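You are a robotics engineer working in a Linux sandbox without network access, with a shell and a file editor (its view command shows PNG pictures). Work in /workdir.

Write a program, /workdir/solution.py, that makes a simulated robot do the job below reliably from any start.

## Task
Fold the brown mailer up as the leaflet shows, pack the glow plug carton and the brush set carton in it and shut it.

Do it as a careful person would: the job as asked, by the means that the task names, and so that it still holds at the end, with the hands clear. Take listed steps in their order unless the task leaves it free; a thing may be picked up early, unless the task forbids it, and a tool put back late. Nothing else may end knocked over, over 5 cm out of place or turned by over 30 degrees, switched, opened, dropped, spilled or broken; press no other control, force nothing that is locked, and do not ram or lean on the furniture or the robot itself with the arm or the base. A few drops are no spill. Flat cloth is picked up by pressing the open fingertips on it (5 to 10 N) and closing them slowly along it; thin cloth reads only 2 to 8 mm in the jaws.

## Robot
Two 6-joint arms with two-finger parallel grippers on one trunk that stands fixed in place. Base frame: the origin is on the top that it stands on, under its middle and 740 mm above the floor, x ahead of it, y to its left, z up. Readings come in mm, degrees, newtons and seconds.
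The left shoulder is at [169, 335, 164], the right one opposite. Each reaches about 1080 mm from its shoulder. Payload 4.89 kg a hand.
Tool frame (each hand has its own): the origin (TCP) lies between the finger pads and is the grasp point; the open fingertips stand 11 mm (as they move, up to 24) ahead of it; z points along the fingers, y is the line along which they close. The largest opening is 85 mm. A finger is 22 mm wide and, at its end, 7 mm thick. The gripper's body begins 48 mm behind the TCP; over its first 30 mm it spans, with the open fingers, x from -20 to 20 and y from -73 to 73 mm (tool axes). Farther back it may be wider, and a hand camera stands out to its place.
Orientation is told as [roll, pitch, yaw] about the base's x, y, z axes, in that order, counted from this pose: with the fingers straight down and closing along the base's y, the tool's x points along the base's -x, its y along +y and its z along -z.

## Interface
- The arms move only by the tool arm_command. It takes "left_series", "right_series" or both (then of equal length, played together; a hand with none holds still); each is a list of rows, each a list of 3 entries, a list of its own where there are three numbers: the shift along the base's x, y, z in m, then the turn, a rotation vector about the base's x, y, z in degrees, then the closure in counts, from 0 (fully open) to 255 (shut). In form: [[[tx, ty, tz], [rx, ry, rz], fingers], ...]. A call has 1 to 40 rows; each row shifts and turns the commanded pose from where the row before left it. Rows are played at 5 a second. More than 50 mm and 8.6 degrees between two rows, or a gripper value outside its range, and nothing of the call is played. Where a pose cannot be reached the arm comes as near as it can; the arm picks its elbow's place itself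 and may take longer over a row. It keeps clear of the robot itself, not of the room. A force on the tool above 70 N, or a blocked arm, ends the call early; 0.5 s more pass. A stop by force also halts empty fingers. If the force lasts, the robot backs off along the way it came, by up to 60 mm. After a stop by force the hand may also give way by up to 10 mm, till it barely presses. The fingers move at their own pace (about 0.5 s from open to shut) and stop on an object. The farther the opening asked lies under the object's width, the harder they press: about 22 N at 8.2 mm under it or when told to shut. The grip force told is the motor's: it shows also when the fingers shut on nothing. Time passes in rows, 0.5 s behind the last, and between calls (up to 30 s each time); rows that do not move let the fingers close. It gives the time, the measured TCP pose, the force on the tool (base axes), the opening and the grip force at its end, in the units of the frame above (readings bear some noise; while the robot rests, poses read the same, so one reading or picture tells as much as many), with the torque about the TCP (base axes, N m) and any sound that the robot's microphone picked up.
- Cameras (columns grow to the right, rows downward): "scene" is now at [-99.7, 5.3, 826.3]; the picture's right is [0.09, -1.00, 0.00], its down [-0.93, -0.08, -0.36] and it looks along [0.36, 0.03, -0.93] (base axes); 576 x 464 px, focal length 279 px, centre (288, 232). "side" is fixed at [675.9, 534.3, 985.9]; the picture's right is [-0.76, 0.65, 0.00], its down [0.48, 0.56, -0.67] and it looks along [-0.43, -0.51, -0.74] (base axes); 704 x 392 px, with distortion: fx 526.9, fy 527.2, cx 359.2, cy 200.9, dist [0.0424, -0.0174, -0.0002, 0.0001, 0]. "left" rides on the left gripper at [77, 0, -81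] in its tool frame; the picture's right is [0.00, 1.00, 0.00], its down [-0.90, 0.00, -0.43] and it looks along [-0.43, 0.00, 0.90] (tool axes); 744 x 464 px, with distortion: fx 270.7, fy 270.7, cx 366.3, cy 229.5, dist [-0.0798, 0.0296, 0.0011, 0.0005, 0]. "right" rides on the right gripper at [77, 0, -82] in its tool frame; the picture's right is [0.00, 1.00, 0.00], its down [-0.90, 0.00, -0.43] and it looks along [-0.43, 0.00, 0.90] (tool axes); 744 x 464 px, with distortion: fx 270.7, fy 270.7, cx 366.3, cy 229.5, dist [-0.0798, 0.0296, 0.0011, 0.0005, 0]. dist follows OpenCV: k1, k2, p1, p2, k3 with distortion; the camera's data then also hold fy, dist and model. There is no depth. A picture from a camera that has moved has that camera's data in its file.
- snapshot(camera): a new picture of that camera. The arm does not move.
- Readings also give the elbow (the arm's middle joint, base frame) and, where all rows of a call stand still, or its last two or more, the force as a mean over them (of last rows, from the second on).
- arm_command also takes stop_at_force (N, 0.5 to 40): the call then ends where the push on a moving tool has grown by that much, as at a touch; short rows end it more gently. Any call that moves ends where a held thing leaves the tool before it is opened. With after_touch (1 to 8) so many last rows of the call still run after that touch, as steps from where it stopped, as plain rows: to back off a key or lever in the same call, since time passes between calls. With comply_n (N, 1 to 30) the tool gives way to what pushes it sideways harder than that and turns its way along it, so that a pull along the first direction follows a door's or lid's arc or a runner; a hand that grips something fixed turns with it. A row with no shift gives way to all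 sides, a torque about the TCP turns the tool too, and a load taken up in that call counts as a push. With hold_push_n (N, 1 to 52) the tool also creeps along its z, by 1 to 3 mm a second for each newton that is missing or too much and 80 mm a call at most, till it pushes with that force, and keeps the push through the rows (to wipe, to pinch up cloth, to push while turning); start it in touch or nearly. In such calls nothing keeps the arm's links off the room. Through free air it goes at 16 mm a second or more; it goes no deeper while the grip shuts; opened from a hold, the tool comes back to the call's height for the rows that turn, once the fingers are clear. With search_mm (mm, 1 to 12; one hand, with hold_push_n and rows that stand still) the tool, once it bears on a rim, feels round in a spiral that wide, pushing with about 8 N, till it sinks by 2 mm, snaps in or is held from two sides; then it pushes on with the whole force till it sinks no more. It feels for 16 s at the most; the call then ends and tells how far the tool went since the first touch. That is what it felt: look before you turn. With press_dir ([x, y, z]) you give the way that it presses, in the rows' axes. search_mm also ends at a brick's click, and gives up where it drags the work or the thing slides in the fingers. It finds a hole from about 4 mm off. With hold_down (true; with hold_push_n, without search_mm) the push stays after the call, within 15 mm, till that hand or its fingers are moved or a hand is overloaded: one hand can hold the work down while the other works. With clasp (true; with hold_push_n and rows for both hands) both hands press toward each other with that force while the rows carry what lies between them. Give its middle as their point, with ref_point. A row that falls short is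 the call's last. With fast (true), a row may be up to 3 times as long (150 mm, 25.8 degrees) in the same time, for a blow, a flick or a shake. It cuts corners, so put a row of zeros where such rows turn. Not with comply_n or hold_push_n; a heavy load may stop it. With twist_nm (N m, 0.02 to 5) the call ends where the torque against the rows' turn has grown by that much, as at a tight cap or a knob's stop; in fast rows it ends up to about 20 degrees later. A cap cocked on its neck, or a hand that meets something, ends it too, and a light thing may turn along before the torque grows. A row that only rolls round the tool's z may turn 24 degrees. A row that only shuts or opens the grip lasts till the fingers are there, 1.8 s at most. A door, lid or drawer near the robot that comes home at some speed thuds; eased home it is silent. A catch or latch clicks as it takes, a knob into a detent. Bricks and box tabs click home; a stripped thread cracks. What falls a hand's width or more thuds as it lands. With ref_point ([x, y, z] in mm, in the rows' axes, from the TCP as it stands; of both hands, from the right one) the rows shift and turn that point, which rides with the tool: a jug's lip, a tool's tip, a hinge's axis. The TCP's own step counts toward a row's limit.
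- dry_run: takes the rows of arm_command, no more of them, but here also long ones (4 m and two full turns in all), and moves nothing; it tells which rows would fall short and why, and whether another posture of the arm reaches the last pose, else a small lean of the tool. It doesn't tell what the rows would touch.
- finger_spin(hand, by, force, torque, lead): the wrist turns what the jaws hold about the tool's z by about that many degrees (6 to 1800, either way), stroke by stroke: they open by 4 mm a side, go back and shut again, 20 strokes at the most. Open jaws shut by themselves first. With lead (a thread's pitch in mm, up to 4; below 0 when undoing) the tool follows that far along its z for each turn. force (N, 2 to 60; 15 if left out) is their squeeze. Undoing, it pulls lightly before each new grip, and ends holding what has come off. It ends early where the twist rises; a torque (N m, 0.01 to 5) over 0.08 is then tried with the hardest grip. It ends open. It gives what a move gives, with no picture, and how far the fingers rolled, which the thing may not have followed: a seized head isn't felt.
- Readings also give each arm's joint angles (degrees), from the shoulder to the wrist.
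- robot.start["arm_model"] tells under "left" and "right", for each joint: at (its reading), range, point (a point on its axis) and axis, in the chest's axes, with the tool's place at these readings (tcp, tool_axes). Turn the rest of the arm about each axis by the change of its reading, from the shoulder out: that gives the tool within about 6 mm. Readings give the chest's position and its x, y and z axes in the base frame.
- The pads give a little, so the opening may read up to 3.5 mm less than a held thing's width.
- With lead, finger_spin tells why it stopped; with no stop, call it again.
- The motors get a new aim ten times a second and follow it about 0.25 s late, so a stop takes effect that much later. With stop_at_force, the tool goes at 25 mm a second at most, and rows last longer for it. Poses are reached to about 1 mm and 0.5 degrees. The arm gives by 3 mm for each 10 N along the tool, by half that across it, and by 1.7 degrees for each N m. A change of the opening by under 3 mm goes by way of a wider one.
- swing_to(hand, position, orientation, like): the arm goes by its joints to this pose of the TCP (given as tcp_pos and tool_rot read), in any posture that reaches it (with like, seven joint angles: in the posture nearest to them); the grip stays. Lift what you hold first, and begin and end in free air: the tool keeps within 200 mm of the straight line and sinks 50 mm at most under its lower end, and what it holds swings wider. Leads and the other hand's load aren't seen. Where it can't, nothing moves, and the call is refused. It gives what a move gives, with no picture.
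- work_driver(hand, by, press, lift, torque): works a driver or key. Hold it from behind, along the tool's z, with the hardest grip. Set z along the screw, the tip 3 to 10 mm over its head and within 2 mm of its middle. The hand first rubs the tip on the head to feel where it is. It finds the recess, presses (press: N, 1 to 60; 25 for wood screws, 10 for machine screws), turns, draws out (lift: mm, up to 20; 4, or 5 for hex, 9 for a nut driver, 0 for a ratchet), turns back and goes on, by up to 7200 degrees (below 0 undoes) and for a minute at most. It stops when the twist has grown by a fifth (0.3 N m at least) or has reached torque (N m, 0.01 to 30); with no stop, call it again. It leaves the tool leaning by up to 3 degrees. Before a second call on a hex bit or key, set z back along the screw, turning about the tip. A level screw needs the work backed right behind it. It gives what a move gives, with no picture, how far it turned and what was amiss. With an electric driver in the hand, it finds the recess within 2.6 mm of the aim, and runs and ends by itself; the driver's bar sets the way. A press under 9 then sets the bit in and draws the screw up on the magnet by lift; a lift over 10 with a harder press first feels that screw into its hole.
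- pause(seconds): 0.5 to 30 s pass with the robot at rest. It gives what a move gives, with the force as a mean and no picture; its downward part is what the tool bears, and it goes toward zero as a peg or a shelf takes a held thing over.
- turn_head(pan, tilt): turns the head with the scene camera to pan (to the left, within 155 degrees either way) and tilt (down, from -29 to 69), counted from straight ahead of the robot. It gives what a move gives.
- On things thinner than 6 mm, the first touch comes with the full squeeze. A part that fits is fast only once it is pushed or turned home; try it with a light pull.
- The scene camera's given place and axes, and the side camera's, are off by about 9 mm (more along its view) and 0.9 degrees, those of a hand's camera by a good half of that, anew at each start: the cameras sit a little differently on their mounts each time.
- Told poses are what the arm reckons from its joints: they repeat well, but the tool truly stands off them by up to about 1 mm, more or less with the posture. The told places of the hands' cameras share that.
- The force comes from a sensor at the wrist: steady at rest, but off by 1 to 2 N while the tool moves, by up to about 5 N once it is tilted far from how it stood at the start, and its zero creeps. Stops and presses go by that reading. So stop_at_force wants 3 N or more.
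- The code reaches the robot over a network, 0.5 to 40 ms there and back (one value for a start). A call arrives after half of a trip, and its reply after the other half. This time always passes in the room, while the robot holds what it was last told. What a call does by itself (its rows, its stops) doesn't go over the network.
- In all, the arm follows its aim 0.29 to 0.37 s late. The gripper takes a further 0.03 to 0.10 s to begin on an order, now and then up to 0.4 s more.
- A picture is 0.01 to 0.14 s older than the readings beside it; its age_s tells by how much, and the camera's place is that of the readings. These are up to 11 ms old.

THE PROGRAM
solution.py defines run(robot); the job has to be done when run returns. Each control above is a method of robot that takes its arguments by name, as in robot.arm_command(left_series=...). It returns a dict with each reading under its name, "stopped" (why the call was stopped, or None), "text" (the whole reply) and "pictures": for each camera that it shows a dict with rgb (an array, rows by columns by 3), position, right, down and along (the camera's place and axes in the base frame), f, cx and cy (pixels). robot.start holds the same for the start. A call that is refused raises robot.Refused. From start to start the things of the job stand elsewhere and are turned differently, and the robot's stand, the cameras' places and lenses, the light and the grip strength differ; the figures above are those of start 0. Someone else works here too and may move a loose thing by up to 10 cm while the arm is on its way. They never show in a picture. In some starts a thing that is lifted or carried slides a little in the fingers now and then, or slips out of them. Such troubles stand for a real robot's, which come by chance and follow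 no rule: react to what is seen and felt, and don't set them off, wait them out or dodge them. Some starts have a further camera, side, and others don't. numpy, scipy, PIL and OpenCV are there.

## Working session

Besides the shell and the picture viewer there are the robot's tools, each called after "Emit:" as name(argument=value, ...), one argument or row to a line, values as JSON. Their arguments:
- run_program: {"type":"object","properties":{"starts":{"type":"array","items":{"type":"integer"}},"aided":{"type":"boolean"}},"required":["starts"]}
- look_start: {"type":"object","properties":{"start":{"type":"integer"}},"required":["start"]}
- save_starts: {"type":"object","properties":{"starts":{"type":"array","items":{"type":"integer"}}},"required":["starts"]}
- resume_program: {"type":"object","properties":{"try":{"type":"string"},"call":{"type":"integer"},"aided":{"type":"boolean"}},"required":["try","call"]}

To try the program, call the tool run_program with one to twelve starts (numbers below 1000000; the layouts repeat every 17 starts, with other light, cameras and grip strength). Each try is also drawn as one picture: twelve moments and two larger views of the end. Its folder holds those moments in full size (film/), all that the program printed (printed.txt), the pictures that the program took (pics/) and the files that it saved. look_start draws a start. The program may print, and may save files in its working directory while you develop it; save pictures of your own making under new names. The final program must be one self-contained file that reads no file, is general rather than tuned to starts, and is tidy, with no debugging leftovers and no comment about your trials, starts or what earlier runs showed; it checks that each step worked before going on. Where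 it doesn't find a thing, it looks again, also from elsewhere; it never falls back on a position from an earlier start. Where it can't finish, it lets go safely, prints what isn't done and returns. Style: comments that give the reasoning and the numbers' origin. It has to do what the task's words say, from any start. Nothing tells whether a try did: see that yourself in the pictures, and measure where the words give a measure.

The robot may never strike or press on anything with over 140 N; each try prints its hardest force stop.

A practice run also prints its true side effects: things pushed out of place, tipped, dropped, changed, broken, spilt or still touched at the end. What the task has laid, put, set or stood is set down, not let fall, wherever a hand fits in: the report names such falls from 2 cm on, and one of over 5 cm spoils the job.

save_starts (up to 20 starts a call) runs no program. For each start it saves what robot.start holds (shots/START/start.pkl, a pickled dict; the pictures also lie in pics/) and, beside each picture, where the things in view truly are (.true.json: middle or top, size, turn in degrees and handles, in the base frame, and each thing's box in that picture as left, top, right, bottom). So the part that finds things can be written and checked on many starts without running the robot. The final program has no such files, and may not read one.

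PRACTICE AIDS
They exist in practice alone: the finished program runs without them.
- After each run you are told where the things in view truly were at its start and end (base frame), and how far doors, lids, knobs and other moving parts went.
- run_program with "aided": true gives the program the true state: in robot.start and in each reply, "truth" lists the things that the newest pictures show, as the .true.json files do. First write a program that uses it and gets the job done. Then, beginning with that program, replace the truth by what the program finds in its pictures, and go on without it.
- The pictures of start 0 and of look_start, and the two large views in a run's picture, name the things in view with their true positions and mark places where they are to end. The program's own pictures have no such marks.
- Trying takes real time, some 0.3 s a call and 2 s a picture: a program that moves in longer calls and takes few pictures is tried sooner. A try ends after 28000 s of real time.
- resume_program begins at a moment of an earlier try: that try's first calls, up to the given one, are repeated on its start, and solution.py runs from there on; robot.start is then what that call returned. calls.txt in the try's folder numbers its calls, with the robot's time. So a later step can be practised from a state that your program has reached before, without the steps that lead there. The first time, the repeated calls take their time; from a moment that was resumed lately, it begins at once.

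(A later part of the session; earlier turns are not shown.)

```bash
cd /workdir; wc -l src/*.py; cat src/b_arm.py src/c_moves.py
```

```text
  181 src/a_geom.py
  196 src/b_arm.py
  330 src/c_moves.py
  334 src/d_see.py
  300 src/e_plan.py
  634 src/f_job.py
 1975 total
# ---------------------------------------------------------------- the arms' reach
# Link lengths as robot.start['arm_model'] gives them; the radii wrap the links.

ARM_BASE = vec(60, -420, 164)
LINK_RADII = vec(70, 60, 52, 58, 42, 42, 42, 42, 20, 20, 13, 13)
# The wrist's housings stand out this much farther than their links' radii.
HOUSINGS = vec(0, 0, 0, 0, 27, 12, 20, 10, 0, 0, 0, 0)
# What the robot's own guard keeps free round each link, as dry runs tell it.
GUARD = vec(28, 25, 25, 22, 18, 22, 0, -8, -8, -8, -8, -8)
GUARDS = np.maximum.outer(GUARD, GUARD)
MAST = (np.array([[(0, 0, 0), (-60, 0, 85), (-10, 0, 100)]], float),
        np.array([[(0, 0, 50), (25, 0, 85), (-165, 0, 700)]], float), vec(45, 30, 24))
Posture = namedtuple('Posture', 'pan elbow roll links')


def posture(hand, pose, places=HERE):
    """The arm's elbow-up posture for the pose, carried to each of the places; its links as capsules."""
    mirror = vec(1, -SIGN[hand], 1)
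    axes = tool_axes(pose.cam, pose.lean)
    tcp, ahead, aside = np.moveaxis(carried(places, pose.tcp + np.array([0 * UP, axes[:, 2], axes[:, 0]])) * mirror, 1, 0)
    tz, tx = ahead - tcp, aside - tcp
    base, flange = ARM_BASE + 0 * tcp, tcp - 242 * tz
    d = flange - base
    pan = atand(d[:, 1], d[:, 0]) - np.degrees(np.arcsin(np.minimum(1, 134 / norm(d[:, :2]))))
    out, across = heading(pan), heading(pan + 90)
    link = np.cross(tz, across)
    link /= norm(link)[:, None]
    wrist2 = flange - 100 * link
    wrist1 = wrist2 - 127 * across
    x, z = dot(wrist1 - base, out), (wrist1 - base)[:, 2]
    bend = np.degrees(np.arccos(np.clip((x * x + z * z - 425 ** 2 - 392 ** 2) / (2 * 425 * 392), -1, 1)))
    rise = (atand(x, z) - atand(392 * sind(bend), 425 + 392 * cosd(bend)))[:, None]
    elbow = base + 425 * (sind(rise) * out + cosd(rise) * UP)
    ty, half = np.cross(tz, tx), pose.w / 2
    knuckles, camera = tcp - 62 * tz, tcp - 90 * tz + 77 * tx
    ends = [(base - 164 * UP, base), (base, base + 150 * across),
            (base + 138 * across, elbow + 138 * across), (elbow, elbow + 150 * across),
            (elbow + 7 * across, wrist1), (wrist1 - 10 * across, wrist2),
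            (wrist2 - 15 * link, flange), (flange - 15 * tz, tcp - 100 * tz),
            (knuckles - (42 + half / 4) * ty, knuckles + (42 + half / 4) * ty),
            (camera - 10 * ty, camera + 10 * ty),
            (tcp + half * ty + 10 * tz, tcp + (half + 15) * ty - 35 * tz),
            (tcp - half * ty + 10 * tz, tcp - (half + 15) * ty - 35 * tz)]
    first, last = (np.stack(end, 1) * mirror for end in zip(*ends))
    roll = atand(dot(np.cross(tx, link), tz), -dot(link, tx))
    return Posture(-SIGN[hand] * pan, bend, roll, (first, last, LINK_RADII))


def housed(links):
    return links[0], links[1], links[2] + HOUSINGS


def gap(one, other, guard=0):
    """The least distance between two sets of capsules."""
    u, v = (one[1] - one[0])[:, :, None], (other[1] - other[0])[:, None]
    w = one[0][:, :, None] - other[0][:, None]
    uu, uv, vv, uw, vw = dot(u, u) + 1e-6, dot(u, v), dot(v, v) + 1e-6, dot(u, w), dot(v, w)
    t = np.clip((uv * vw - vv * uw) / (uu * vv - uv * uv + 1e-6), 0, 1)
    k = np.clip((uv * t + vw) / vv, 0, 1)
    t = np.clip((uv * k - uw) / uu, 0, 1)
    return (norm(w + t[..., None] * u - k[..., None] * v) - one[2][:, None] - other[2] - guard).min((1, 2))


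def ball_gap(points, links):
    """The least distance between points and a set of capsules."""
    along, offset = (links[1] - links[0])[:, None], points[:, :, None] - links[0][:, None]
    share = np.clip(dot(offset, along) / dot(along, along), 0, 1)
    return (norm(offset - share[..., None] * along) - links[2]).min((1, 2), initial=np.inf)


# ---------------------------------------------------------------- moving the hands

class Trouble(Exception):
    """A step did not go as meant."""


def blend(a, b, t):
    """The lean turns along with the camera, so that what the hand carries stays level."""
    cam = a.cam + (b.cam - a.cam) * t
    lean = sum(share * turn((cam - pose.cam) * UP) @ pose.lean for pose, share in ((a, 1 - t), (b, t)))
    return Pose(a.tcp + (b.tcp - a.tcp) * t, cam, lean, b.w)


def rotation_between(a, b):
    return Rotation.from_matrix(tool_axes(b.cam, b.lean) @ tool_axes(a.cam, a.lean).T).as_rotvec(degrees=True)


def unwound(hand, pose):
    """The wrist cannot roll the camera through the way the arm points: count it from there."""
    pan = posture(hand, pose).pan[0]
    return pose._replace(cam=pan + (pose.cam - pan) % 360)


def sampled(hand, way, step, swing):
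    """The poses along a way, no more than step mm and swing degrees apart."""
    way = [unwound(hand, pose) for pose in way]
    path = []
    for a, b in zip(way, way[1:]):
        turned = 50 * max(norm(rotation_between(blend(a, b, t), blend(a, b, t + 0.02))) for t in (0, 0.98))
        count = int(max(1, np.ceil(max(norm(b.tcp - a.tcp) / step, turned / swing) - 1e-6)))
        path += [blend(a, b, i / count) for i in range(1, count + 1)]
    return path


class Hands:
    def __init__(self, robot):
        self.robot, self.reading = robot, robot.start
        self.heard = ''
        self.opening = {h: 0 if self.reading[h + '_finger_force'] > 5 else self.width(h) for h in HANDS}
        self.aim = {h: self.pose(h) for h in HANDS}

    def width(self, hand):
        return self.reading[hand + '_gripper_width']

    def force(self, hand):
        return vec(*self.reading[hand + '_force'])

    def axes(self, hand):
        told = Rotation.from_euler('xyz', self.reading[hand + '_tool_rot'], degrees=True)
        return told.as_matrix() @ np.diag([-1., 1, -1])

    def pose(self, hand):
        axes = self.axes(hand)
        back = -axes[:, 2]
        level = vec(back[0], back[1], 0)
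        lean = level * atand(norm(level), back[2]) / max(norm(level), 1e-9)
        camera = turn(-np.cross(UP, lean)) @ axes[:, 0]
        return Pose(vec(*self.reading[hand + '_tcp_pos']), atand(camera[1], camera[0]), lean, self.opening[hand])

    def fingertips(self, hand):
        return self.pose(hand).tcp + tip_length(self.width(hand)) * self.axes(hand)[:, 2]

    def series(self, hand, path):
        """Rows count from the last aim, from which a loaded arm gives way."""
        return {hand + '_series': [[((pose.tcp - last.tcp) / 1000).tolist(), rotation_between(last, pose).tolist(),
                                    int(round(255 * max(0, 1 - pose.w / 85.2)))]
                                   for last, pose in zip([self.aim[hand], *path], path)]}

    def can(self, hand, *way):
        """Whether the robot's own check lets the hand go this way."""
        path = sampled(hand, [self.aim[hand], *way], 110, 25)
        return 'would fall short' not in self.robot.dry_run(**self.series(hand, path[:40]))['text']

    def play(self, hand, path, **options):
        self.reading = self.robot.arm_command(**self.series(hand, path), **options)
        self.heard += self.reading['text']
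        self.opening[hand] = path[-1].w
        self.aim[hand] = path[-1]
        stopped = self.reading['stopped']
        if stopped or 'measured one' in self.reading['text']:
            # Both arms now count from where they stand, so a hand that was pressing must press anew.
            pressed, self.aim = self.aim[OTHER[hand]], {h: self.pose(h) for h in HANDS}
            if norm(pressed.tcp - self.aim[OTHER[hand]].tcp) > 2.5:
                self.play(OTHER[hand], [pressed])
        return stopped

    def move(self, hand, *way, step=45, swing=8.2):
        """Go through the poses. A call also ends when something comes off the fingers, or at a jolt
        in the hand that holds the work down: then go on."""
        path = sampled(hand, [self.aim[hand], *way], step, swing)
        for _ in range(8):
            start, part, path = self.aim[hand], path[:40], path[40:]
            stopped, here = self.play(hand, part), self.pose(hand)
            nearest = int(np.argmin([norm(pose.tcp - here.tcp) for pose in part]))
            if 'out of reach' in self.reading['text'] and norm(here.tcp - part[-1].tcp) > 12:
                # At the rim of the robot's guard most ways are barred, but not the one it came by.
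                came = [start, *part[:nearest]][:-4:-1]
                self.play(hand, sampled(hand, [self.aim[hand], *came], step, swing)[:40])
                raise Trouble(f'the {hand} arm fell short')
            if stopped:
                if 'left the tool' not in stopped and f'({OTHER[hand]} hand)' not in stopped:
                    raise Trouble(f'the {hand} arm was stopped: {stopped}')
                path = sampled(hand, [here, part[nearest]], step, swing) + part[nearest + 1:] + path
            if not path:
                return
        raise Trouble(f'the {hand} arm keeps stopping')

    def weigh(self, hand, pose, **pace):
        """Go to the pose and read the force there: rows that stand still give it as a mean."""
        self.move(hand, pose, pose, pose, pose, **pace)
        return self.force(hand)

    def feel(self, hand, pose, force):
        """Go slowly towards the pose; True if the hand touched something on the way."""
        path = sampled(hand, [self.aim[hand], pose], 5, 8.2)
        return any(self.play(hand, path[i:i + 40], stop_at_force=force) for i in range(0, len(path), 40))

    def grip(self, hand, w):
        self.move(hand, self.aim[hand]._replace(w=w))

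    def settle(self, hand):
        """For a hand in free air: count from where it is, which takes out any lasting lag."""
        self.aim[hand] = self.pose(hand)

    def wait(self, seconds):
        self.reading = self.robot.pause(seconds=seconds)
# ---------------------------------------------------------------- the hand movements of each fold
# All are given in the mailer's frame, with the working hand on its +Y side.

# A crease springs back to 0.6 of the angle at which it was held for some seconds, so each is
# held at about 152 degrees to stand square afterwards. Only the tuck is spared that: the lid has
# no latch and stays shut by the friction of the tuck, which must keep its spring.
DWELL = 6
STANDING = {'front': 90, 'back': 91, 'tuck': 15}
EARS = ('back ear', 'front ear')
FLAP = ('outer', 'top', 'inner')
SPRUNG_BACK = (50, 35, 65)
OPEN = {'lid': -25, 'tuck': 58}
EDGE = {'front': 65, 'tuck': 58}
# The creases that tilt each of the blank's two ends.
ENDS = {'front': ('front',), 'tuck': ('back', 'lid', 'tuck')}


def rest_pose(hand):
    """Out of the other arm's way, looking back at the work: the mat, not the brown floor, is then behind it."""
    return Pose(vec(410, SIGN[hand] * 320, 335), -SIGN[hand] * 120, 50 * heading(SIGN[hand] * 60), 0)


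def second_view(hand, middle):
    """Over the blank with the camera turned half round from rest: the two pictures tell its mount's error."""
    return Pose(vec(np.clip(middle[0] + 40, 270, 330), middle[1] / 2 + SIGN[hand] * 50, 310), SIGN[hand] * 90, 0 * UP, 0)


def idle_poses(hand):
    """At rest, or swung outwards so that the other arm can reach in beside this one's foot."""
    s = SIGN[hand]
    return [rest_pose(hand)] + [Pose(vec(60, s * 420, 380) + 370 * heading(s * a), s * (a + 200), 0 * UP, 0) for a in (0, 55, 110)]


def against(f, panel, folds, point, cam, lean=(0, 0)):
    """The shut fingertips (22 x 14 mm) laid against the outside of a panel, at this flat point."""
    rotation, shift = placed(folds)[panel]
    outward = -rotation[:, 2]
    along = outward @ tool_axes(cam, vec(*lean, 0))
    reach = 11 * abs(along[0]) + 7 * abs(along[1]) + 12 * max(0, along[2])
    return f.tip(rotation @ vec(*point, 0) + shift + reach * outward, cam, 0, lean)


def edge_pose(f, panel, y, cam, u, a=0):
    """The side of the shut fingertips at u from the hinge of a panel's free edge that stands at angle a."""
    hinge, azimuth = {'front': (-54, 180), 'tuck': (224, 0)}[panel]
    out = heading(azimuth)
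    point = vec(hinge, y, CARD / 2) + (u * cosd(a) + 0.5 * sind(a)) * out + (u * sind(a) - 0.5 * cosd(a)) * UP
    return f.tip(point, cam, 0, a / 5 * out[:2], off=(-11 * np.sign(cosd(cam - azimuth)), 0))


# The blank's inner corners, where a fingertip cannot slide off, and the way into each.
NOOKS = (((236, 82.5), 225), ((67.5, 145.5), 225), ((-67.5, 145.5), 315))


def push_way(f, nook, direction, length, cam):
    """Shoving the flat blank by an inner corner, the fingertips just clear of the table."""
    spot, inward = vec(*nook[0], 1.2), heading(nook[1])
    start, end = f.tip(spot - 9 * inward, cam), f.tip(spot + length * heading(direction), cam)
    return [raised(start, 40), start, f.tip(spot, cam), end, raised(end, 40)]


def edge_hold(f, panel, y):
    """On the base, in line with the push on that edge, leaning away from it."""
    return f.tip((30, y, CARD), 90, 0, (8, 0)) if panel == 'front' else f.tip((20, y, CARD), 90, 0, (-10, 0))


def corner_hold(f, cam):
    """On the base's far corner, the fingers wide apart so that the mailer cannot turn under them."""
    return f.tip((25, -62, CARD), cam, 75, (6, 0))


def flap_hold(f, y):
    """On the far side flap, beyond the ears, so that the lid can lie over the base."""
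    return f.tip((0, y, CARD), -90, 72, (0, (y + 205) * -0.6))


def slope(panel, folds):
    """The angle between the table and the front wall or the tuck."""
    return sum(folds.get(name, 0) for name in ENDS[panel])


def pinch_pose(f, panel, folds, y, cam, slant, r=24, w=0, aside=0):
    """Pinching the front wall or the tuck at this slant, r from its crease; aside counts outwards."""
    rotation, shift = placed(folds)[panel]
    crease = rotation @ vec(PANELS[panel].hinge[0], y, CARD / 2) + shift
    out = heading(PANELS[panel].azimuth)
    tips = crease + (r * cosd(slant) + aside * sind(slant)) * out + (r * sind(slant) - aside * cosd(slant)) * UP
    return f.tip(tips, cam, w, (90 - slant) * out[:2])


def catch_way(f, panel, folds, y, cam=90):
    """Down over the panel's free edge. If the panel lies low, the outer finger gets under it and draws it up."""
    slant = np.clip(slope(panel, folds), 62, 110)
    low = EDGE[panel] * sind(max(0, slant - slope(panel, folds)))
    closing = [pinch_pose(f, panel, folds, y, cam, slant, 24 + t * low / 3.5, t * (38 + low / 3), t * 0.55 * low)
               for t in (1, 0.75, 0.5, 0.25, 0)]
    return [withdrawn(closing[0], 65), *closing]


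def carry_pose(f, back, cam, r=24):
    """Holding the tuck, with lid and back wall stretched in line at this angle."""
    return pinch_pose(f, 'tuck', {'back': back}, 0, cam, np.interp(back, (0, 28, 80, 115), (62, 88, 92, 104)), r)


def back_sweep(f, cam):
    """The fingertip starts near the tuck's end and climbs: friction then lifts the card instead of
    buckling it. Once the lid is clear of the knuckles it slides down to the wall itself. The hand
    comes down well behind, lest the knuckles meet the tuck end-on."""
    def at(a, r):
        return against(f, 'back', {'back': a}, (54 + r, 10), cam)
    there = [f.tip((262, 10, z), cam) for z in (250, 130)] + [at(a, min(204, 177 + 0.4 * a)) for a in steps(46, 128, 7.5)]
    there += [at(128, 150), at(128, 100), at(130, 50), at(145, 50), at(170, 50)]
    back = [at(140, 50), at(128, 50), at(126, 200)] + [at(a, 204) for a in steps(118, 78, 8)]
    return there, back + [raised(back[-1], 60)]


def front_sweep(f, cam):
    def at(a):
        return against(f, 'front', {'front': a}, (-54 - max(50, 64 - a / 4), 60), cam, (-15, 6))
    start = f.tip((-134, 60, 7), cam, 0, (-15, 6))
    there = [withdrawn(start, 90), start] + [at(a) for a in steps(22, 161, 10)]
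    return there, [at(a) for a in (135, 115, 95, 75)] + [withdrawn(at(70), 60)]


def ear_sweep(f, ear, first=-35):
    """Squaring the walls has bent the ears outwards, the back one to behind the wing, so for that one
    the hand lies low at first. It ends near the ear's foot, lest it push the back wall over."""
    def at(a):
        x, lean = -80, (-8, 25)
        if ear == 'back ear':
            x, lean = np.interp(a, (60, 110), (80, 68.5)), (np.interp(a, (-30, 30), (0, -18)), np.interp(a, (-20, 45), (55, 42)))
        return against(f, (ear, 1), {**STANDING, (ear, 1): a}, (x, np.interp(a, (-35, 20), (134, 127))), 180, lean)
    there = [at(a) for a in steps(first - 18, 153, 12)]
    return [withdrawn(there[0], 70), *there], [at(a) for a in (135, 115, 95, 75)] + [withdrawn(at(70), 70)]


def wing_sweep(f, back=STANDING['back'], first=0):
    """The hand comes in from the front and passes well outside the wing's tip."""
    def at(a):
        return against(f, ('wing', 1), {'back': back, ('wing', 1): a}, (164, 122), 180, (-32, 35))
    there = [at(a) for a in steps(min(first, 0) - 20, 153, 12)]
    start = there[0]._replace(tcp=there[0].tcp + f.axes @ vec(18, 30, 0))
    return [withdrawn(start, 90), start, *there], [at(a) for a in (135, 115, 95, 75)] + [withdrawn(at(70), 70)]


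def clamp_pose(f, z=CARD, w=0, tilt=0):
    """Pinching the front wall down at its foot; tilt rocks the mailer about its far side."""
    arm = vec(0, 40.5, z)
    return f.tip(vec(-54, -90.5, 0) + turn(vec(tilt, 0, 0)) @ arm, -90, w, (0, -tilt))


def clamp_way(f):
    """In from the front, where the knuckles pass the tuck."""
    return [f.tip((-90, -50, 130), -90, 32), f.tip((-75, -50, 82), -90, 32), clamp_pose(f, 76, 32), clamp_pose(f, 8, 32)]


def about(y, z, a, r):
    """The spot r from the hinge (y, z) on the outside of card that stands at angle a."""
    return y + r * cosd(a) + 1.5 * sind(a), z + r * sind(a) - 1.5 * cosd(a)


def roll_way(f):
    """One finger raises the side flap, tips it over the ears and draws it down inside, the other
    backing the wall. It keeps its place on the card: dragged inwards, a fingertip folds up."""
    def at(y, z, w=30, lean=20, back=7):
        return f.tip((-20, y, z), 180, w, (-6, lean), off=(0, -w / 2 - back))
    enter = [at(245, 110, 0), at(245, 13, 0), at(219, 13, 0)]
    rise = [at(83 + 136 * cosd(a), 136 * sind(a) - 20, 0 if a < 35 else 30) for a in steps(16, 65, 7)]
    rise += [at(*about(90.5, 1.5, a, r)) for a, r in ((72, 108), (80, 103), (88, 100))]
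    tip = [at(*about(90.5, 66.5, a, 34), 30, 29 - a / 10) for a in steps(100, 160, 15)]
    tip += [at(*about(84, 67, a, 20.5), w, lean, 0)
            for a, w, lean in ((170, 30, 12), (185, 30, 12), (200, 30, 11), (215, 30, 9), (232, 30, 6))]
    home = [lock_pose(f, 42, 30, 10, 81), lock_pose(f, 34, 34, 22, 80), lock_pose(f, 26, 34, 35, 80)]
    home += [lock_pose(f, z, w, 35, y) for z, w, y in ((26, 27, 83), (27.5, 20, 85), (29, 13, 86.5), (31, 0, 87.3))]
    return enter, rise, tip, home


def reroll_way(f, outer):
    """For a flap that has sprung back half rolled: the outer finger pushes the wall up again, which
    brings the flap's end under the other finger."""
    def at(a):
        w, lean = np.interp(a, (50, 90), (60, 44)), np.interp(a, (50, 90), (50, 28))
        return f.tip((-20, *about(90.5, 1.5, a, 50)), 180, w, (-6, lean), off=(0, w / 2))
    there = [at(a) for a in steps(np.clip(outer - 18, 30, 60), 90, 8)]
    return [withdrawn(there[0], 70), *there]


def lock_pose(f, z, w, lean=35, y=87.3):
    """Astride the side wall, leaning so far that the palm meets its top before the fingertips meet the base."""
    return f.tip((-21 + 1.5 * lean, y, z), 180, w, (-lean, 0))


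def rim_hold(f):
    """On the outer half of the far side wall's top, outside the wing's path."""
    return f.tip((5, -92, 68), -90, 0, (0, -15), off=(-3, 0))


def opening_way(f, folds, y):
    """Holding the tuck, pull the lid back and bend the tuck forward at once; then ease both."""
    def at(lid, tuck):
        return pinch_pose(f, 'tuck', {'back': 89, 'lid': lid}, y, 90, 89 + lid + tuck)
    return ([at(*a) for a in np.linspace((folds['lid'], folds['tuck']), (-62, 110), 9)],
            [at(*a) for a in np.linspace((-55, 100), (-27, 64), 4)])


def fork_pose(f, lid, tuck, r, w, back=90):
    """Fingers astride the lid's front corner: the front one on the tuck, r from the corner, and the
    rear one on the lid, as soon as a lean of 25 degrees lets it get there."""
    rotation, shift = placed({'back': back, 'lid': lid, 'tuck': tuck})['tuck']
    lean = np.degrees(np.arccos(r * sind(tuck) / w)) + 90 - back - lid
    return f.tip(rotation @ vec(224 + r, 0, 0) + shift, 90, w, (min(lean, 25), 0), off=(0, -w / 2))


def stroke_pose(f, lid):
    """The rear finger strokes the lid towards its front edge as it sinks; the front one passes outside the box."""
    rotation, shift = placed({'back': 90, 'lid': lid})['lid']
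    return f.tip(rotation @ vec(np.interp(lid, (68, 82, 94), (185, 198, 204)), 0, 0) + shift, 90, 39, (-13, 0), off=(0, 19.5))


# Lid angle, tuck angle, r and opening on the way to shut. The tuck's end passes the front wall's top at a
# lid angle of 58 and clears it by 10 mm. The fingers close as the tuck bends, so that the rear one is not
# dragged inwards.
SHUTTING = np.array([(-15, 72, 38, 50), (5, 80, 38, 50), (25, 88, 38, 50), (34, 94, 38, 50), (42, 100, 37, 47),
                     (50, 111, 35, 43), (56, 116, 33, 39), (62, 114, 29, 39), (68, 108, 24, 39)])


def shutting_way(f, folds):
    """From wherever the lid rests: guiding the tuck in, and pressing on till it meets the floor at a lid angle of 93."""
    lid = min(folds['lid'], 80)
    pressing = [stroke_pose(f, a) for a in steps(max(lid, 72), 94, 3)]
    if lid < 64:
        r, w = (np.interp(lid, SHUTTING[:, 0], SHUTTING[:, i]) for i in (2, 3))
        # The back wall may lean out by some degrees; it comes upright on the way.
        guiding = [fork_pose(f, *corner, np.interp(corner[0], (lid, lid + 60), (folds['back'], 90)))
                   for corner in ((lid, folds['tuck'], r, w), *SHUTTING[SHUTTING[:, 0] > lid + 4])]
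    else:
        guiding = [stroke_pose(f, lid)]
    return [raised(guiding[0], 60), raised(guiding[0], 10), *guiding[1:]], pressing


Carton = namedtuple('Carton', 'name colour size')
CARTONS = (Carton('glow plug carton', 'yellow', (110, 52, 18)), Carton('brush set carton', 'blue', (78, 48, 19)))


def carton_grasp(f, carton, cam, lean, shut=False):
    """Across the carton's width, the fingertips 7 mm over the table; f has X along the carton."""
    open_ = f.tip((0, 0, 7 + 11 * sind(abs(lean))), cam, carton.size[1], (lean, 0))
    return open_._replace(w=0 if shut else carton.size[1] + 24)


def carton_corners(carton):
    return vec(*carton.size) * vec((1, 1, 0), (1, -1, 0), (-1, -1, 0), (-1, 1, 0)) / 2


def carton_shove(f, carton, direction, length, cam, lean):
    """The shut fingers push through the carton's middle."""
    ahead = heading(direction)
    touch = -(abs(ahead) @ carton.size / 2 + 9) * ahead + (5 + 11 * sind(norm(lean))) * UP
    start, end = (f.tip(touch + by * ahead, cam, 0, lean) for by in (-12, length))
    return [raised(start, 45), start, end, raised(f.tip(touch + (length - 12) * ahead, cam, 0, lean), 45)]


def pack_pose(f, carton, cam):
    """Holding the carton along the box with its underside at the table's level."""
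    return f.tip((0, 0, 7), cam, carton.size[1])._replace(w=0)


# What each step asks of the arms, for the planner: the holding hand's pose, and telling poses of
# the working hand, each with the folds that the mailer has then.

def edge_needs(f, folds, panel, y, cam):
    poses = [(edge_pose(f, panel, y, cam, EDGE[panel] + beyond, a), {**folds, panel: max(a, 20)}) for beyond, a in ((8, 0), (0, 80))]
    return edge_hold(f, panel, y), poses


def front_edge_needs(f, folds, y, cam):
    return edge_needs(f, folds, 'front', y, cam)


def tuck_edge_needs(f, folds, y, cam):
    return edge_needs(f, folds, 'tuck', y, cam)


def front_needs(f, folds, holding_cam, cam):
    there = front_sweep(f, cam)[0]
    return corner_hold(f, holding_cam), [(there[1], folds), (there[-1], {**folds, 'front': 154})]


def back_needs(f, folds, y, cam):
    there = back_sweep(f, cam)[0]
    poses = [(there[-1], 154), (there[13], 128), (there[1], 60)] + [(carry_pose(f, a, cam), a) for a in (80, 115)]
    return flap_hold(f, y), [(catch_way(f, 'tuck', folds, 0, cam)[1], {**folds, 'back': 15})] + [(pose, {**folds, 'back': a}) for pose, a in poses]


def side_needs(f, folds):
    enter, rise, tip, home = roll_way(f)
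    poses = [way[i] for way in (ear_sweep(f, EARS[0])[0], ear_sweep(f, EARS[1])[0], wing_sweep(f)[0]) for i in (1, 9, -1)]
    poses += [tip[4], home[0], lock_pose(f, 1, 0)]
    return clamp_pose(f), [(pose, folds) for pose in poses] + [(pose, {**folds, ('outer', 1): a}) for pose, a in ((enter[1], 12), (rise[4], 45))]


def open_needs(f, folds, y):
    there = opening_way(f, folds, y)[0]
    return rim_hold(f), [(there[0], folds), (there[-1], {**folds, 'lid': -62, 'tuck': 110})]


def shut_needs(f, folds):
    poses = [(fork_pose(f, *corner), {**folds, 'lid': corner[0], 'tuck': corner[1]}) for corner in [(-25, 62, 38, 50), *SHUTTING[::3]]]
    return rim_hold(f), poses + [(stroke_pose(f, 94), {**folds, 'lid': 90, 'tuck': 90})]


def handle_needs(f, folds, panel, y):
    return None, [(pose, folds) for pose in catch_way(f, panel, folds, y)[3::-3]] + [(withdrawn(catch_way(f, panel, folds, y)[-1], 70), folds)]


def front_handle_needs(f, folds, y):
    return handle_needs(f, folds, 'front', y)


def tuck_handle_needs(f, folds, y):
    return handle_needs(f, folds, 'tuck', y)


# The front wall has a thumb notch in its middle.
OPTIONS = {front_edge_needs: [(y, cam) for y in (28, -28, 58, -58) for cam in (180, 0)],
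           tuck_edge_needs: [(y, cam) for y in (0, 42, -42) for cam in (0, 180)],
           front_needs: [(holding_cam, cam) for holding_cam in (0, 180) for cam in (90, 180)],
           back_needs: [(y, cam) for y in (-205, -175) for cam in (90, -90)],
           side_needs: [()], open_needs: [(25,)], shut_needs: [()],
           front_handle_needs: [(26,), (-26,), (58,), (-58,)], tuck_handle_needs: [(0,), (40,), (-40,)]}
```

```bash
cd /workdir; cat src/a_geom.py src/e_plan.py
```

```text
import contextlib
import itertools
from collections import namedtuple

import cv2
import numpy as np
from scipy import ndimage, sparse
from scipy.sparse.csgraph import dijkstra
from scipy.spatial.transform import Rotation

# ---------------------------------------------------------------- geometry (mm, degrees)

HANDS = ('left', 'right')
OTHER = {'left': 'right', 'right': 'left'}
SIGN = {'left': 1, 'right': -1}
UP = np.array([0., 0., 1.])


def vec(*values):
    return np.array(values, float)


def sind(a):
    return np.sin(np.radians(a))


def cosd(a):
    return np.cos(np.radians(a))


def atand(y, x):
    return np.degrees(np.arctan2(y, x))


def wrap(a):
    return (a + 180) % 360 - 180


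def dot(a, b):
    return np.einsum('...i,...i', a, b)


def norm(a):
    return np.sqrt(dot(a, a))


def heading(a):
    return np.stack([cosd(a), sind(a), np.zeros(np.shape(a))], -1)


def turn(rotvec):
    return Rotation.from_rotvec(rotvec, degrees=True).as_matrix()


def steps(first, last, most):
    """Evenly spaced values from first to last, at most `most` apart."""
    return np.linspace(first, last, int(np.ceil(abs(last - first) / most)) + 1)


# A hand's pose: the TCP, the azimuth on which its camera stands, its lean from the vertical
# (a level vector, in degrees, towards where the wrist goes) and the opening.
Pose = namedtuple('Pose', 'tcp cam lean w')


def tool_axes(cam, lean):
    return turn(np.cross(UP, lean)) @ np.stack([heading(cam), heading(cam - 90), -UP], 1)


def tip_length(w):
    """How far the fingertips stand ahead of the TCP: they swing on links, 11 open to 24 shut."""
    return np.sqrt(57.15 ** 2 - (w / 2 - 5.6) ** 2) - 33.25


class Frame:
    """A frame on the table. With s = -1 its Y is mirrored, so one recipe serves both sides."""

    def __init__(self, x, y, angle, s=1):
        self.origin, self.angle, self.s = vec(x, y, 0), angle, s
        self.place = vec(x, y, angle)
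        self.axes = np.stack([heading(angle), s * heading(angle + 90), UP], 1)

    def side(self, s):
        return Frame(*self.place, s)

    def world(self, points):
        return self.origin + np.asarray(points, float) @ self.axes.T

    def local(self, points):
        return (np.asarray(points, float) - self.origin) @ self.axes

    def tip(self, point, cam, w=0, lean=(0, 0), off=(0, 0)):
        """The pose with the fingertips' middle, or the spot `off` from it (tool x, y), at point."""
        cam, lean = self.angle + self.s * cam, self.axes @ vec(*lean, 0)
        spot = vec(off[0], self.s * off[1], tip_length(w))
        return Pose(self.world(point) - tool_axes(cam, lean) @ spot, cam, lean, w)


HERE = np.zeros((1, 3))


def carried(places, points):
    """The points of a frame, for that frame at each of the places (x, y, angle)."""
    (x, y, angle), (u, v, z) = places.T[..., None], np.asarray(points, float).T
    return np.stack([x + u * cosd(angle) - v * sind(angle), y + u * sind(angle) + v * cosd(angle), z + 0 * x], -1)


def withdrawn(pose, by):
    """The pose drawn back along the fingers."""
    return pose._replace(tcp=pose.tcp - by * tool_axes(pose.cam, pose.lean)[:, 2])


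def raised(pose, by):
    return pose._replace(tcp=pose.tcp + by * UP)


# ---------------------------------------------------------------- the mailer
# The blank as measured in pictures of it. Origin: middle of the base, X towards the lid.

CARD = 3.0
Panel = namedtuple('Panel', 'parent hinge azimuth outline')


def make_panels():
    def whole(half):
        return half + [(x, -y) for x, y in half[::-1]]

    panels = {
        'base': Panel(None, None, None, whole([(-54, 90.5), (54, 90.5)])),
        'front': Panel('base', (-54, 0), 180, whole([(-119, 87), (-54, 87)])),
        'back': Panel('base', (54, 0), 0, whole([(54, 87), (119, 87)])),
        'lid': Panel('back', (119, 0), 0, whole([(119, 80), (224, 80)])),
        'tuck': Panel('lid', (224, 0), 0, whole([(224, 74.5), (270, 74.5), (282, 60)]))}
    ear = [(57.5, 87), (116.5, 87), (115, 113), (101, 137.5), (57.5, 137.5)]
    wing = [(122, 80), (125, 95), (134, 109), (146, 121.5), (165, 135), (198, 135), (217, 80)]
    for s in (1, -1):
        for name, parent, outline in (
                ('front ear', 'front', [(-x, y) for x, y in ear]),
                ('back ear', 'back', ear),
                ('wing', 'lid', wing),
                ('outer', 'base', [(-55.5, 90.5), (55.5, 90.5), (55.5, 155.5), (-55.5, 155.5)]),
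                ('top', ('outer', s), [(-55.5, 155.5), (55.5, 155.5), (51.5, 162), (-51.5, 162)]),
                ('inner', ('top', s), [(-51.5, 162), (51.5, 162), (48.5, 225.5), (-48.5, 225.5)])):
            panels[name, s] = Panel(parent, (0, s * outline[0][1]), s * 90, [(x, s * y) for x, y in outline])
    return panels


PANELS = make_panels()


def placed(folds):
    """Each panel's rotation and shift in the mailer's frame, for these fold angles."""
    places = {'base': (np.eye(3), np.zeros(3))}
    for name, panel in PANELS.items():
        if panel.parent:
            fold = turn(np.cross(heading(panel.azimuth), UP) * folds.get(name, 0))
            hinge = vec(*panel.hinge, CARD / 2)
            rotation, shift = places[panel.parent]
            places[name] = rotation @ fold, rotation @ (hinge - fold @ hinge) + shift
    return places


def rim_points(outline, spacing):
    """Points round a flat outline, and the outward normal at each."""
    points, normals = [], []
    ends = np.array([(*corner, 0) for corner in outline], float)
    for a, b in zip(ends, np.roll(ends, -1, 0)):
        count = int(np.ceil(norm(b - a) / spacing))
        normal = np.cross(b - a, UP) / norm(b - a)
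        points += [a + (b - a) * (i + 0.5) / count for i in range(count)]
        normals += [normal * np.sign(normal @ (a - ends.mean(0)))] * count
    return np.array(points), np.array(normals)


def corners(panel):
    return np.pad(PANELS[panel].outline, ((0, 0), (0, 1)))


def card_points(folds, spacing=45):
    """Corners and edge points of all panels, in the mailer's frame."""
    return np.vstack([np.vstack([rim_points(PANELS[name].outline, spacing)[0], corners(name)]) @ rotation.T + shift
                      for name, (rotation, shift) in placed(folds).items()])
# ---------------------------------------------------------------- planning where to work
# The arms' common reach is small, so the mailer is slid to a fit place for each step. A place is
# rated by its least margin in mm; a joint's degrees count as about what the tool moves for them.

Step = namedtuple('Step', 'needs folds sides', defaults=((1, -1),))
Way = namedtuple('Way', 'margin hand s option')
Grasp = namedtuple('Grasp', 'hand idle cam lean')
HOPELESS, ENOUGH, AMPLE = -15, 8, 25
GRID_STEP, GRID_CORNER, GRID_SHAPE = vec(18, 18, 10), vec(0, -252, -180), (22, 29, 36)
NODES = np.indices(GRID_SHAPE).reshape(3, -1).T
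PLACES = GRID_CORNER + GRID_STEP * NODES
# A degree's turn moves the blank's rim by about 3 mm.
EFFORT = vec(1, 1, 3)


def mirrored(folds, s):
    return {(name[0], s * name[1]) if isinstance(name, tuple) else name: a for name, a in folds.items()}


def spread_out(points, count):
    """So many of the points, as far apart as may be."""
    chosen = list(points[:1])
    while 0 < len(chosen) < count:
        chosen.append(points[norm(points[:, None] - np.array(chosen)).min(1).argmax()])
    return np.array(chosen).reshape(-1, 3)


def some(links, rows, columns=slice(None)):
    return links[0][rows, columns], links[1][rows, columns], links[2][columns]


def between(one, other, count):
    """Places on the straight way from one to the other, turning the short way round."""
    change = other - one
    return one + np.linspace(0, 1, count)[:, None] * vec(*change[:2], wrap(change[2]))


def effort(one, other):
    change = other - one
    change[..., 2] = wrap(change[..., 2])
    return norm(change * EFFORT)


def aloofness(spots):
    """How far outside the stretch of table on which the mailer is slid and turned."""
    return abs(spots[..., 1]) - 380


def shoved(f, spot, shift):
    """Where a push at a spot takes the flat blank: friction acts about its centre of area, at a mean 130 mm."""
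    place = f.place
    for _ in range(10):
        at, centre = carried(place[None], [spot * vec(1, f.s, 0), (65, 0, 0)])[0]
        spin = np.degrees(np.cross(at - centre, shift / 10)[2] / (130 ** 2 + dot(at - centre, at - centre)))
        place = at + shift / 10 + turn(spin * UP) @ (place * vec(1, 1, 0) - at) + (place[2] + spin) * UP
    return place


class Planner:
    def __init__(self, room):
        self.room, self.shapes, self.barred = room, {}, []

    def choices(self, step):
        """Hand, side and option for a step, without those that were lately tried in vain."""
        ways = [(hand, s, option) for option in OPTIONS[step.needs] for s in step.sides for hand in HANDS]
        return [way for way in ways if (step.needs, *way) not in self.barred] or ways

    def shape(self, folds):
        """The mailer's points, and a few of those that stand up: what lies flat passes under the robot."""
        key = str(sorted(folds.items(), key=str))
        if key not in self.shapes:
            points = card_points(folds)
            high = points[points[:, 2] > 12]
            self.shapes[key] = points, np.vstack([spread_out(high, 19), high[np.argsort(-high[:, 2])[:5]]])
        return self.shapes[key]

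    def room_gap(self, links):
        """For the wrist and the hand: the upper links pass high over everything on the table."""
        first, last, radii = some(housed(links), slice(None), slice(5, None))
        return (np.minimum(lookup(self.room.free, first), lookup(self.room.free, last)) - radii).min(1)

    def arm_margin(self, hand, pose, places=HERE):
        """The joints' limits are 159 (elbow, where the arm meets itself) and 175 (roll)."""
        arm = posture(hand, pose, places)
        margin = np.min([5 * (156 - arm.elbow), 2 * (arm.elbow - 15), 3 * (170 - abs(arm.roll))], 0)
        live = margin > HOPELESS
        tips = carried(places[live], [withdrawn(pose, -tip_length(pose.w)).tcp])[:, 0]
        margin[live] = np.min([margin[live], self.room_gap(some(arm.links, live)), lookup(self.room.free, tips) - 12,
                               gap(some(arm.links, live, slice(4, None)), MAST, 8),
                               gap(some(arm.links, live, slice(7, None)), some(arm.links, live, slice(3)), 20)], 0)
        return margin, arm.links

    def margins(self, needs, folds, hand, s, option, places):
        f = Frame(0, 0, 0, s)
        hold, work = needs(f, mirrored(folds, s), *option)
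        margin = lookup(self.room.inside, carried(places, corners('base'))).min(1) + 5
        if hold is None:
            other = posture(OTHER[hand], rest_pose(OTHER[hand]), 0 * places).links
        else:
            other = posture(OTHER[hand], hold, places).links
            margin = np.minimum(margin, lookup(self.room.inside, carried(places, [hold.tcp])[:, 0]) - 25)
            live = margin > HOPELESS
            margin[live] = np.minimum(margin[live], self.free_margin(OTHER[hand], [hold, withdrawn(hold, 100)], None, places[live]))
        for pose, shape in work:
            live = np.flatnonzero(margin > HOPELESS)
            own, links = self.arm_margin(hand, pose, places[live])
            margin[live] = np.minimum(margin[live], own)
            links, live = some(links, own > HOPELESS), live[own > HOPELESS]
            if not len(live):
                break
            points, high = (carried(places[live], f.world(p)) for p in self.shape(shape))
            found = [margin[live], gap(links, some(other, live), GUARDS), lookup(self.room.free, points).min(1) + 5]
            found += [ball_gap(high, thing) for thing in (MAST, some(housed(links), slice(None), slice(7)), some(housed(other), live, slice(7)))]
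            margin[live] = np.min(found, 0)
        return np.clip(margin, HOPELESS, AMPLE)

    def ways(self, step, f):
        """The ways to do a step with the mailer where it is, best first."""
        return sorted((Way(self.margins(step.needs, step.folds, *way, f.place[None])[0], *way) for way in self.choices(step)),
                      key=lambda way: -way.margin)

    def best_margins(self, step, places):
        best = np.full(len(places), float(HOPELESS))
        for way in self.choices(step):
            lacking = best < AMPLE
            if lacking.any():
                best[lacking] = np.maximum(best[lacking], self.margins(step.needs, step.folds, *way, places[lacking]))
        return best

    def costs_from(self, place, margin):
        """The cost of sliding from the place to each node of the grid, dear where the margin is small."""
        toll = np.where(margin > HOPELESS / 2, 1 + (np.maximum(0, 12 - margin) / 3) ** 2, np.inf)
        near = np.argsort(effort(place, PLACES))[:8]
        links = [(np.full(8, len(PLACES)), near, (effort(place, PLACES[near]) + 1) * np.minimum(toll[near], 200))]
        for step in np.indices((3, 3, 3)).reshape(3, -1).T - 1:
            if step.any():
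                to = np.ravel_multi_index((NODES + step).T, GRID_SHAPE, mode=('clip', 'clip', 'wrap'))
                at = np.flatnonzero(np.isfinite(toll[to]) & ((NODES[to] - NODES)[:, :2] == step[:2]).all(1))
                links.append((at, to[at], norm(step * GRID_STEP * EFFORT) * toll[to[at]]))
        at, to, cost = (np.concatenate(part) for part in zip(*links))
        costs, before = dijkstra(sparse.csr_matrix((cost, (at, to)), (len(PLACES) + 1,) * 2),
                                 indices=len(PLACES), return_predecessors=True)
        return costs[:-1], before

    def slide(self, handle, step, then, f):
        """How to take hold of the mailer and through which places to slide it for a step; None if
        that gains nothing. Places near the middle, and those that suit the next step too, come first."""
        now = self.ways(step, f)[0].margin
        best, found = now - 22, None
        rated = np.full(len(PLACES), np.nan)
        for grip in [way for way in self.ways(Step(handle, step.folds), f) if way.margin > -3][:5]:
            if best > AMPLE - 10:
                break
            costs, before = self.costs_from(f.place, self.margins(handle, step.folds, *grip[1:], PLACES))
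            loss = costs / 100 + np.maximum(0, abs(PLACES[:, 1]) - 110) / 15 + max(0, ENOUGH - grip.margin)
            for batch in np.array_split(np.argsort(loss), 40):
                batch = batch[AMPLE - loss[batch] > best]
                if not len(batch):
                    break
                new = batch[np.isnan(rated[batch])]
                rated[new] = self.best_margins(step, PLACES[new])
                rated[new[rated[new] < max(3, now + 2)]] = -np.inf
                if then:
                    new = new[rated[new] - loss[new] > best]
                    rated[new] -= np.maximum(0, 15 - self.best_margins(then, PLACES[new])) / 3
                node = batch[np.argmax(rated[batch] - loss[batch])]
                if rated[node] - loss[node] > best:
                    best, path = rated[node] - loss[node], [node]
                    while before[path[0]] < len(PLACES):
                        path.insert(0, before[path[0]])
                    found = grip, [f.place, *PLACES[path]]
        return found and (found[0], self.straightened(handle, step.folds, *found))

    def straightened(self, handle, folds, grip, places):
        """Leave out the places that a straight slide passes just as safely."""
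        margin = self.margins(handle, folds, *grip[1:], np.array(places))
        kept = [0]
        while kept[-1] < len(places) - 1:
            i = kept[-1]
            kept.append(next((k for k in range(len(places) - 1, i + 1, -1)
                              if self.margins(handle, folds, *grip[1:], between(places[i], places[k], 25)).min()
                              >= min(12, margin[i:k + 1].min()) - 1), i + 1))
        return [places[i] for i in kept]

    def pushes(self, f, steps_wanted):
        """The shoves of the flat blank as hand and poses, first those after which one of these steps is best done."""
        pushes = []
        for s, nook, turned, length in itertools.product((1, -1), NOOKS, (-35, 0, 35), (25, 50, 80, 120)):
            g = f.side(s)
            after = shoved(g, vec(*nook[0], 0), length * g.axes @ heading(nook[1] + turned))
            ways = [(hand, push_way(g, nook, nook[1] + turned, length, cam)) for hand in HANDS for cam in (0, 180)]
            reach = [self.free_margin(hand, sampled(hand, way, 25, 15))[0] for hand, way in ways]
            # On its way the blank must come no nearer to anything than it is.
            clear = lookup(self.room.free, carried(between(f.place, after, 6), self.shape({})[0])).min(1)
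            if max(reach) > 3 and clear.min() >= min(clear[0] - 3, 10):
                pushes.append((after, length, ways[int(np.argmax(reach))]))
        if not pushes:
            return []
        places, lengths, ways = zip(*pushes)
        # A shove ends some 10 mm and 5 degrees off what is foreseen, so its neighbours count too.
        misses = vec(10, 10, 5) * np.vstack([HERE, np.eye(3), -np.eye(3)])
        around = (np.array(places)[:, None] + misses).reshape(-1, 3)
        score = np.max([self.best_margins(step, around) for step in steps_wanted], 0)
        return [ways[i] for i in np.argsort(np.array(lengths) / 30 - score.reshape(len(places), -1).mean(1))]

    def free_margin(self, hand, poses, other=None, places=HERE):
        """For these poses, carried to each of the places, with the other hand at the given pose or at rest."""
        other = posture(OTHER[hand], other or rest_pose(OTHER[hand])).links
        margin = np.full(len(places), float(AMPLE))
        for pose in poses:
            live = np.flatnonzero(margin > HOPELESS)
            own, links = self.arm_margin(hand, pose, places[live])
            margin[live] = np.minimum(margin[live], own)
            live = live[own > HOPELESS]
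            margin[live] = np.minimum(margin[live], gap(some(links, own > HOPELESS), other, GUARDS))
        return margin

    def grasps(self, carton, places, leans=(0, 15, -15, 30, -30)):
        """For a carton at each of the places, the ways to pick it up and what each is worth."""
        ways, worth = [], []
        for hand, cam, lean in itertools.product(HANDS, (0, 180), leans):
            grasp = carton_grasp(Frame(0, 0, 0), carton, cam, lean)
            for i, idle in enumerate(idle_poses(OTHER[hand])):
                margin = self.free_margin(hand, [grasp, raised(grasp, 45)], idle, places)
                ways.append(Grasp(hand, idle, cam, lean))
                worth.append(np.where(margin > 0, 10 + np.minimum(margin, 15) - abs(lean) / 6 - i, margin))
        return ways, np.array(worth)

    def parking(self, carton, grasp):
        """A free spot outside the folding's stretch, on the hand's own side if may be; or None."""
        room = self.room
        free = room.mat & (room.inside > 55) & (room.flat > 90)
        spots = PLAN[::4, ::4][free[::4, ::4]]
        spots = spots[(spots[:, 0] > 100) & (aloofness(spots) > 0) & (norm(abs(spots) - vec(60, 420, 0)) > 200)]
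        spots = np.vstack([spots + turned * UP for turned in range(0, 360, 20)])
        held = carton_grasp(Frame(0, 0, 0), carton, grasp.cam, grasp.lean)
        upright = carton_grasp(Frame(0, 0, 0), carton, grasp.cam, 0)
        margin = self.free_margin(grasp.hand, [held, raised(held, 45), upright], None, spots)
        roll = abs(posture(grasp.hand, held, spots).roll)
        score = 4 * margin - roll / 5 - norm(spots[:, :2] - vec(300, SIGN[grasp.hand] * 480)) / 6
        return spots[np.argmax(np.where(margin > 5, score, -np.inf))] if (margin > 5).any() else None

    def nudges(self, carton, place):
        """The shoves that bring a carton from beside an arm's foot to where it can be picked up, best first."""
        f = Frame(*place)
        shoves = list(itertools.product((0, 90, 180, 270), (40, 70, 100)))
        after = np.array([place + length * heading(f.angle + way) for way, length in shoves])
        outward = f.local(f.origin + heading(atand(place[1] - 420 * np.sign(place[1]), place[0] - 60)))[:2]
        found = []
        for (way, length), there, worth in zip(shoves, after, self.grasps(carton, after)[1].max(0)):
            passed = carried(between(place, there, 5), carton_corners(carton))
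            clear = lookup(self.room.flat, passed).min(1)
            if clear.min() < min(clear[0] - 3, 10) or lookup(self.room.inside, there) < 45:
                continue
            for hand, cam, lean in itertools.product(HANDS, (90, -90, 0, 180), (0, 20, 35)):
                poses = carton_shove(f, carton, way, length, way + cam, lean * outward)
                for i, idle in enumerate(idle_poses(OTHER[hand])):
                    margin = self.free_margin(hand, poses[:3], idle)[0]
                    if margin > -8:
                        found.append((worth + min(margin, 10) - length / 20 - i / 2 - 2 * (cam % 180 == 0), hand, idle, poses))
        return [nudge[1:] for nudge in sorted(found, key=lambda nudge: -nudge[0])]

    def clearance(self, hand, pose, other, card, laden):
        """From what the robot does not check itself: the room and the card's points. A carton in the
        hand, taken as three balls in a row, must also keep off the robot."""
        links = posture(hand, pose).links
        found = [self.room_gap(links)[0], ball_gap(card[None], housed(links))[0]]
        if laden:
            balls = pose.tcp + vec((-40, 0, 15), (0, 0, 15), (40, 0, 15)) @ tool_axes(pose.cam, pose.lean).T
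            things = MAST, posture(OTHER[hand], other).links, some(links, slice(None), slice(1))
            found.append(min(lookup(self.room.free, balls).min(), norm(balls[:, None] - card).min(initial=np.inf),
                             *(ball_gap(balls[None], thing)[0] for thing in things)) - 26)
        return min(found)

    def routes(self, hand, start, goal, other, card, heights, laden):
        """Up, across and down: first the ways with room all round, high ones before low ones. Then those that
        pass close to the robot, which checks that itself, and last those close to anything else."""
        def over(pose, height):
            least, top = min(5, self.free_margin(hand, [pose], other)[0] - 3), 0
            for rise in steps(0, max(0, height - pose.tcp[2]), 40)[1:]:
                if self.free_margin(hand, [raised(pose, rise)], other)[0] < least:
                    break
                top = rise
            return raised(pose, top)

        def clearance(poses):
            return min(self.clearance(hand, pose, other, card, laden) for pose in poses)
        vias = None, (330, 0), (400, SIGN[hand] * 280), (220, 0), (480, 0)
        least, tight = min(0, clearance([start, goal])) - (0 if laden else 8), []
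        for via, height in [*itertools.product(vias, heights), *itertools.product(vias, (200, 130))]:
            way = [over(start, height), over(goal, height)]
            if via:
                way.insert(1, blend(*(unwound(hand, pose) for pose in way), 0.5)._replace(tcp=vec(*via, height)))
            poses = sampled(hand, way, 30, 15)
            clear, own = clearance(poses), self.free_margin(hand, poses[:-1], other)[0]
            if min(clear, own) >= 5:
                yield [*way, goal]
            elif clear >= least:
                tight.append((4 * min(clear, 5) + np.clip(own, HOPELESS, 5), [*way, goal]))
        yield from (way for _, way in sorted(tight, key=lambda route: -route[0]))
```

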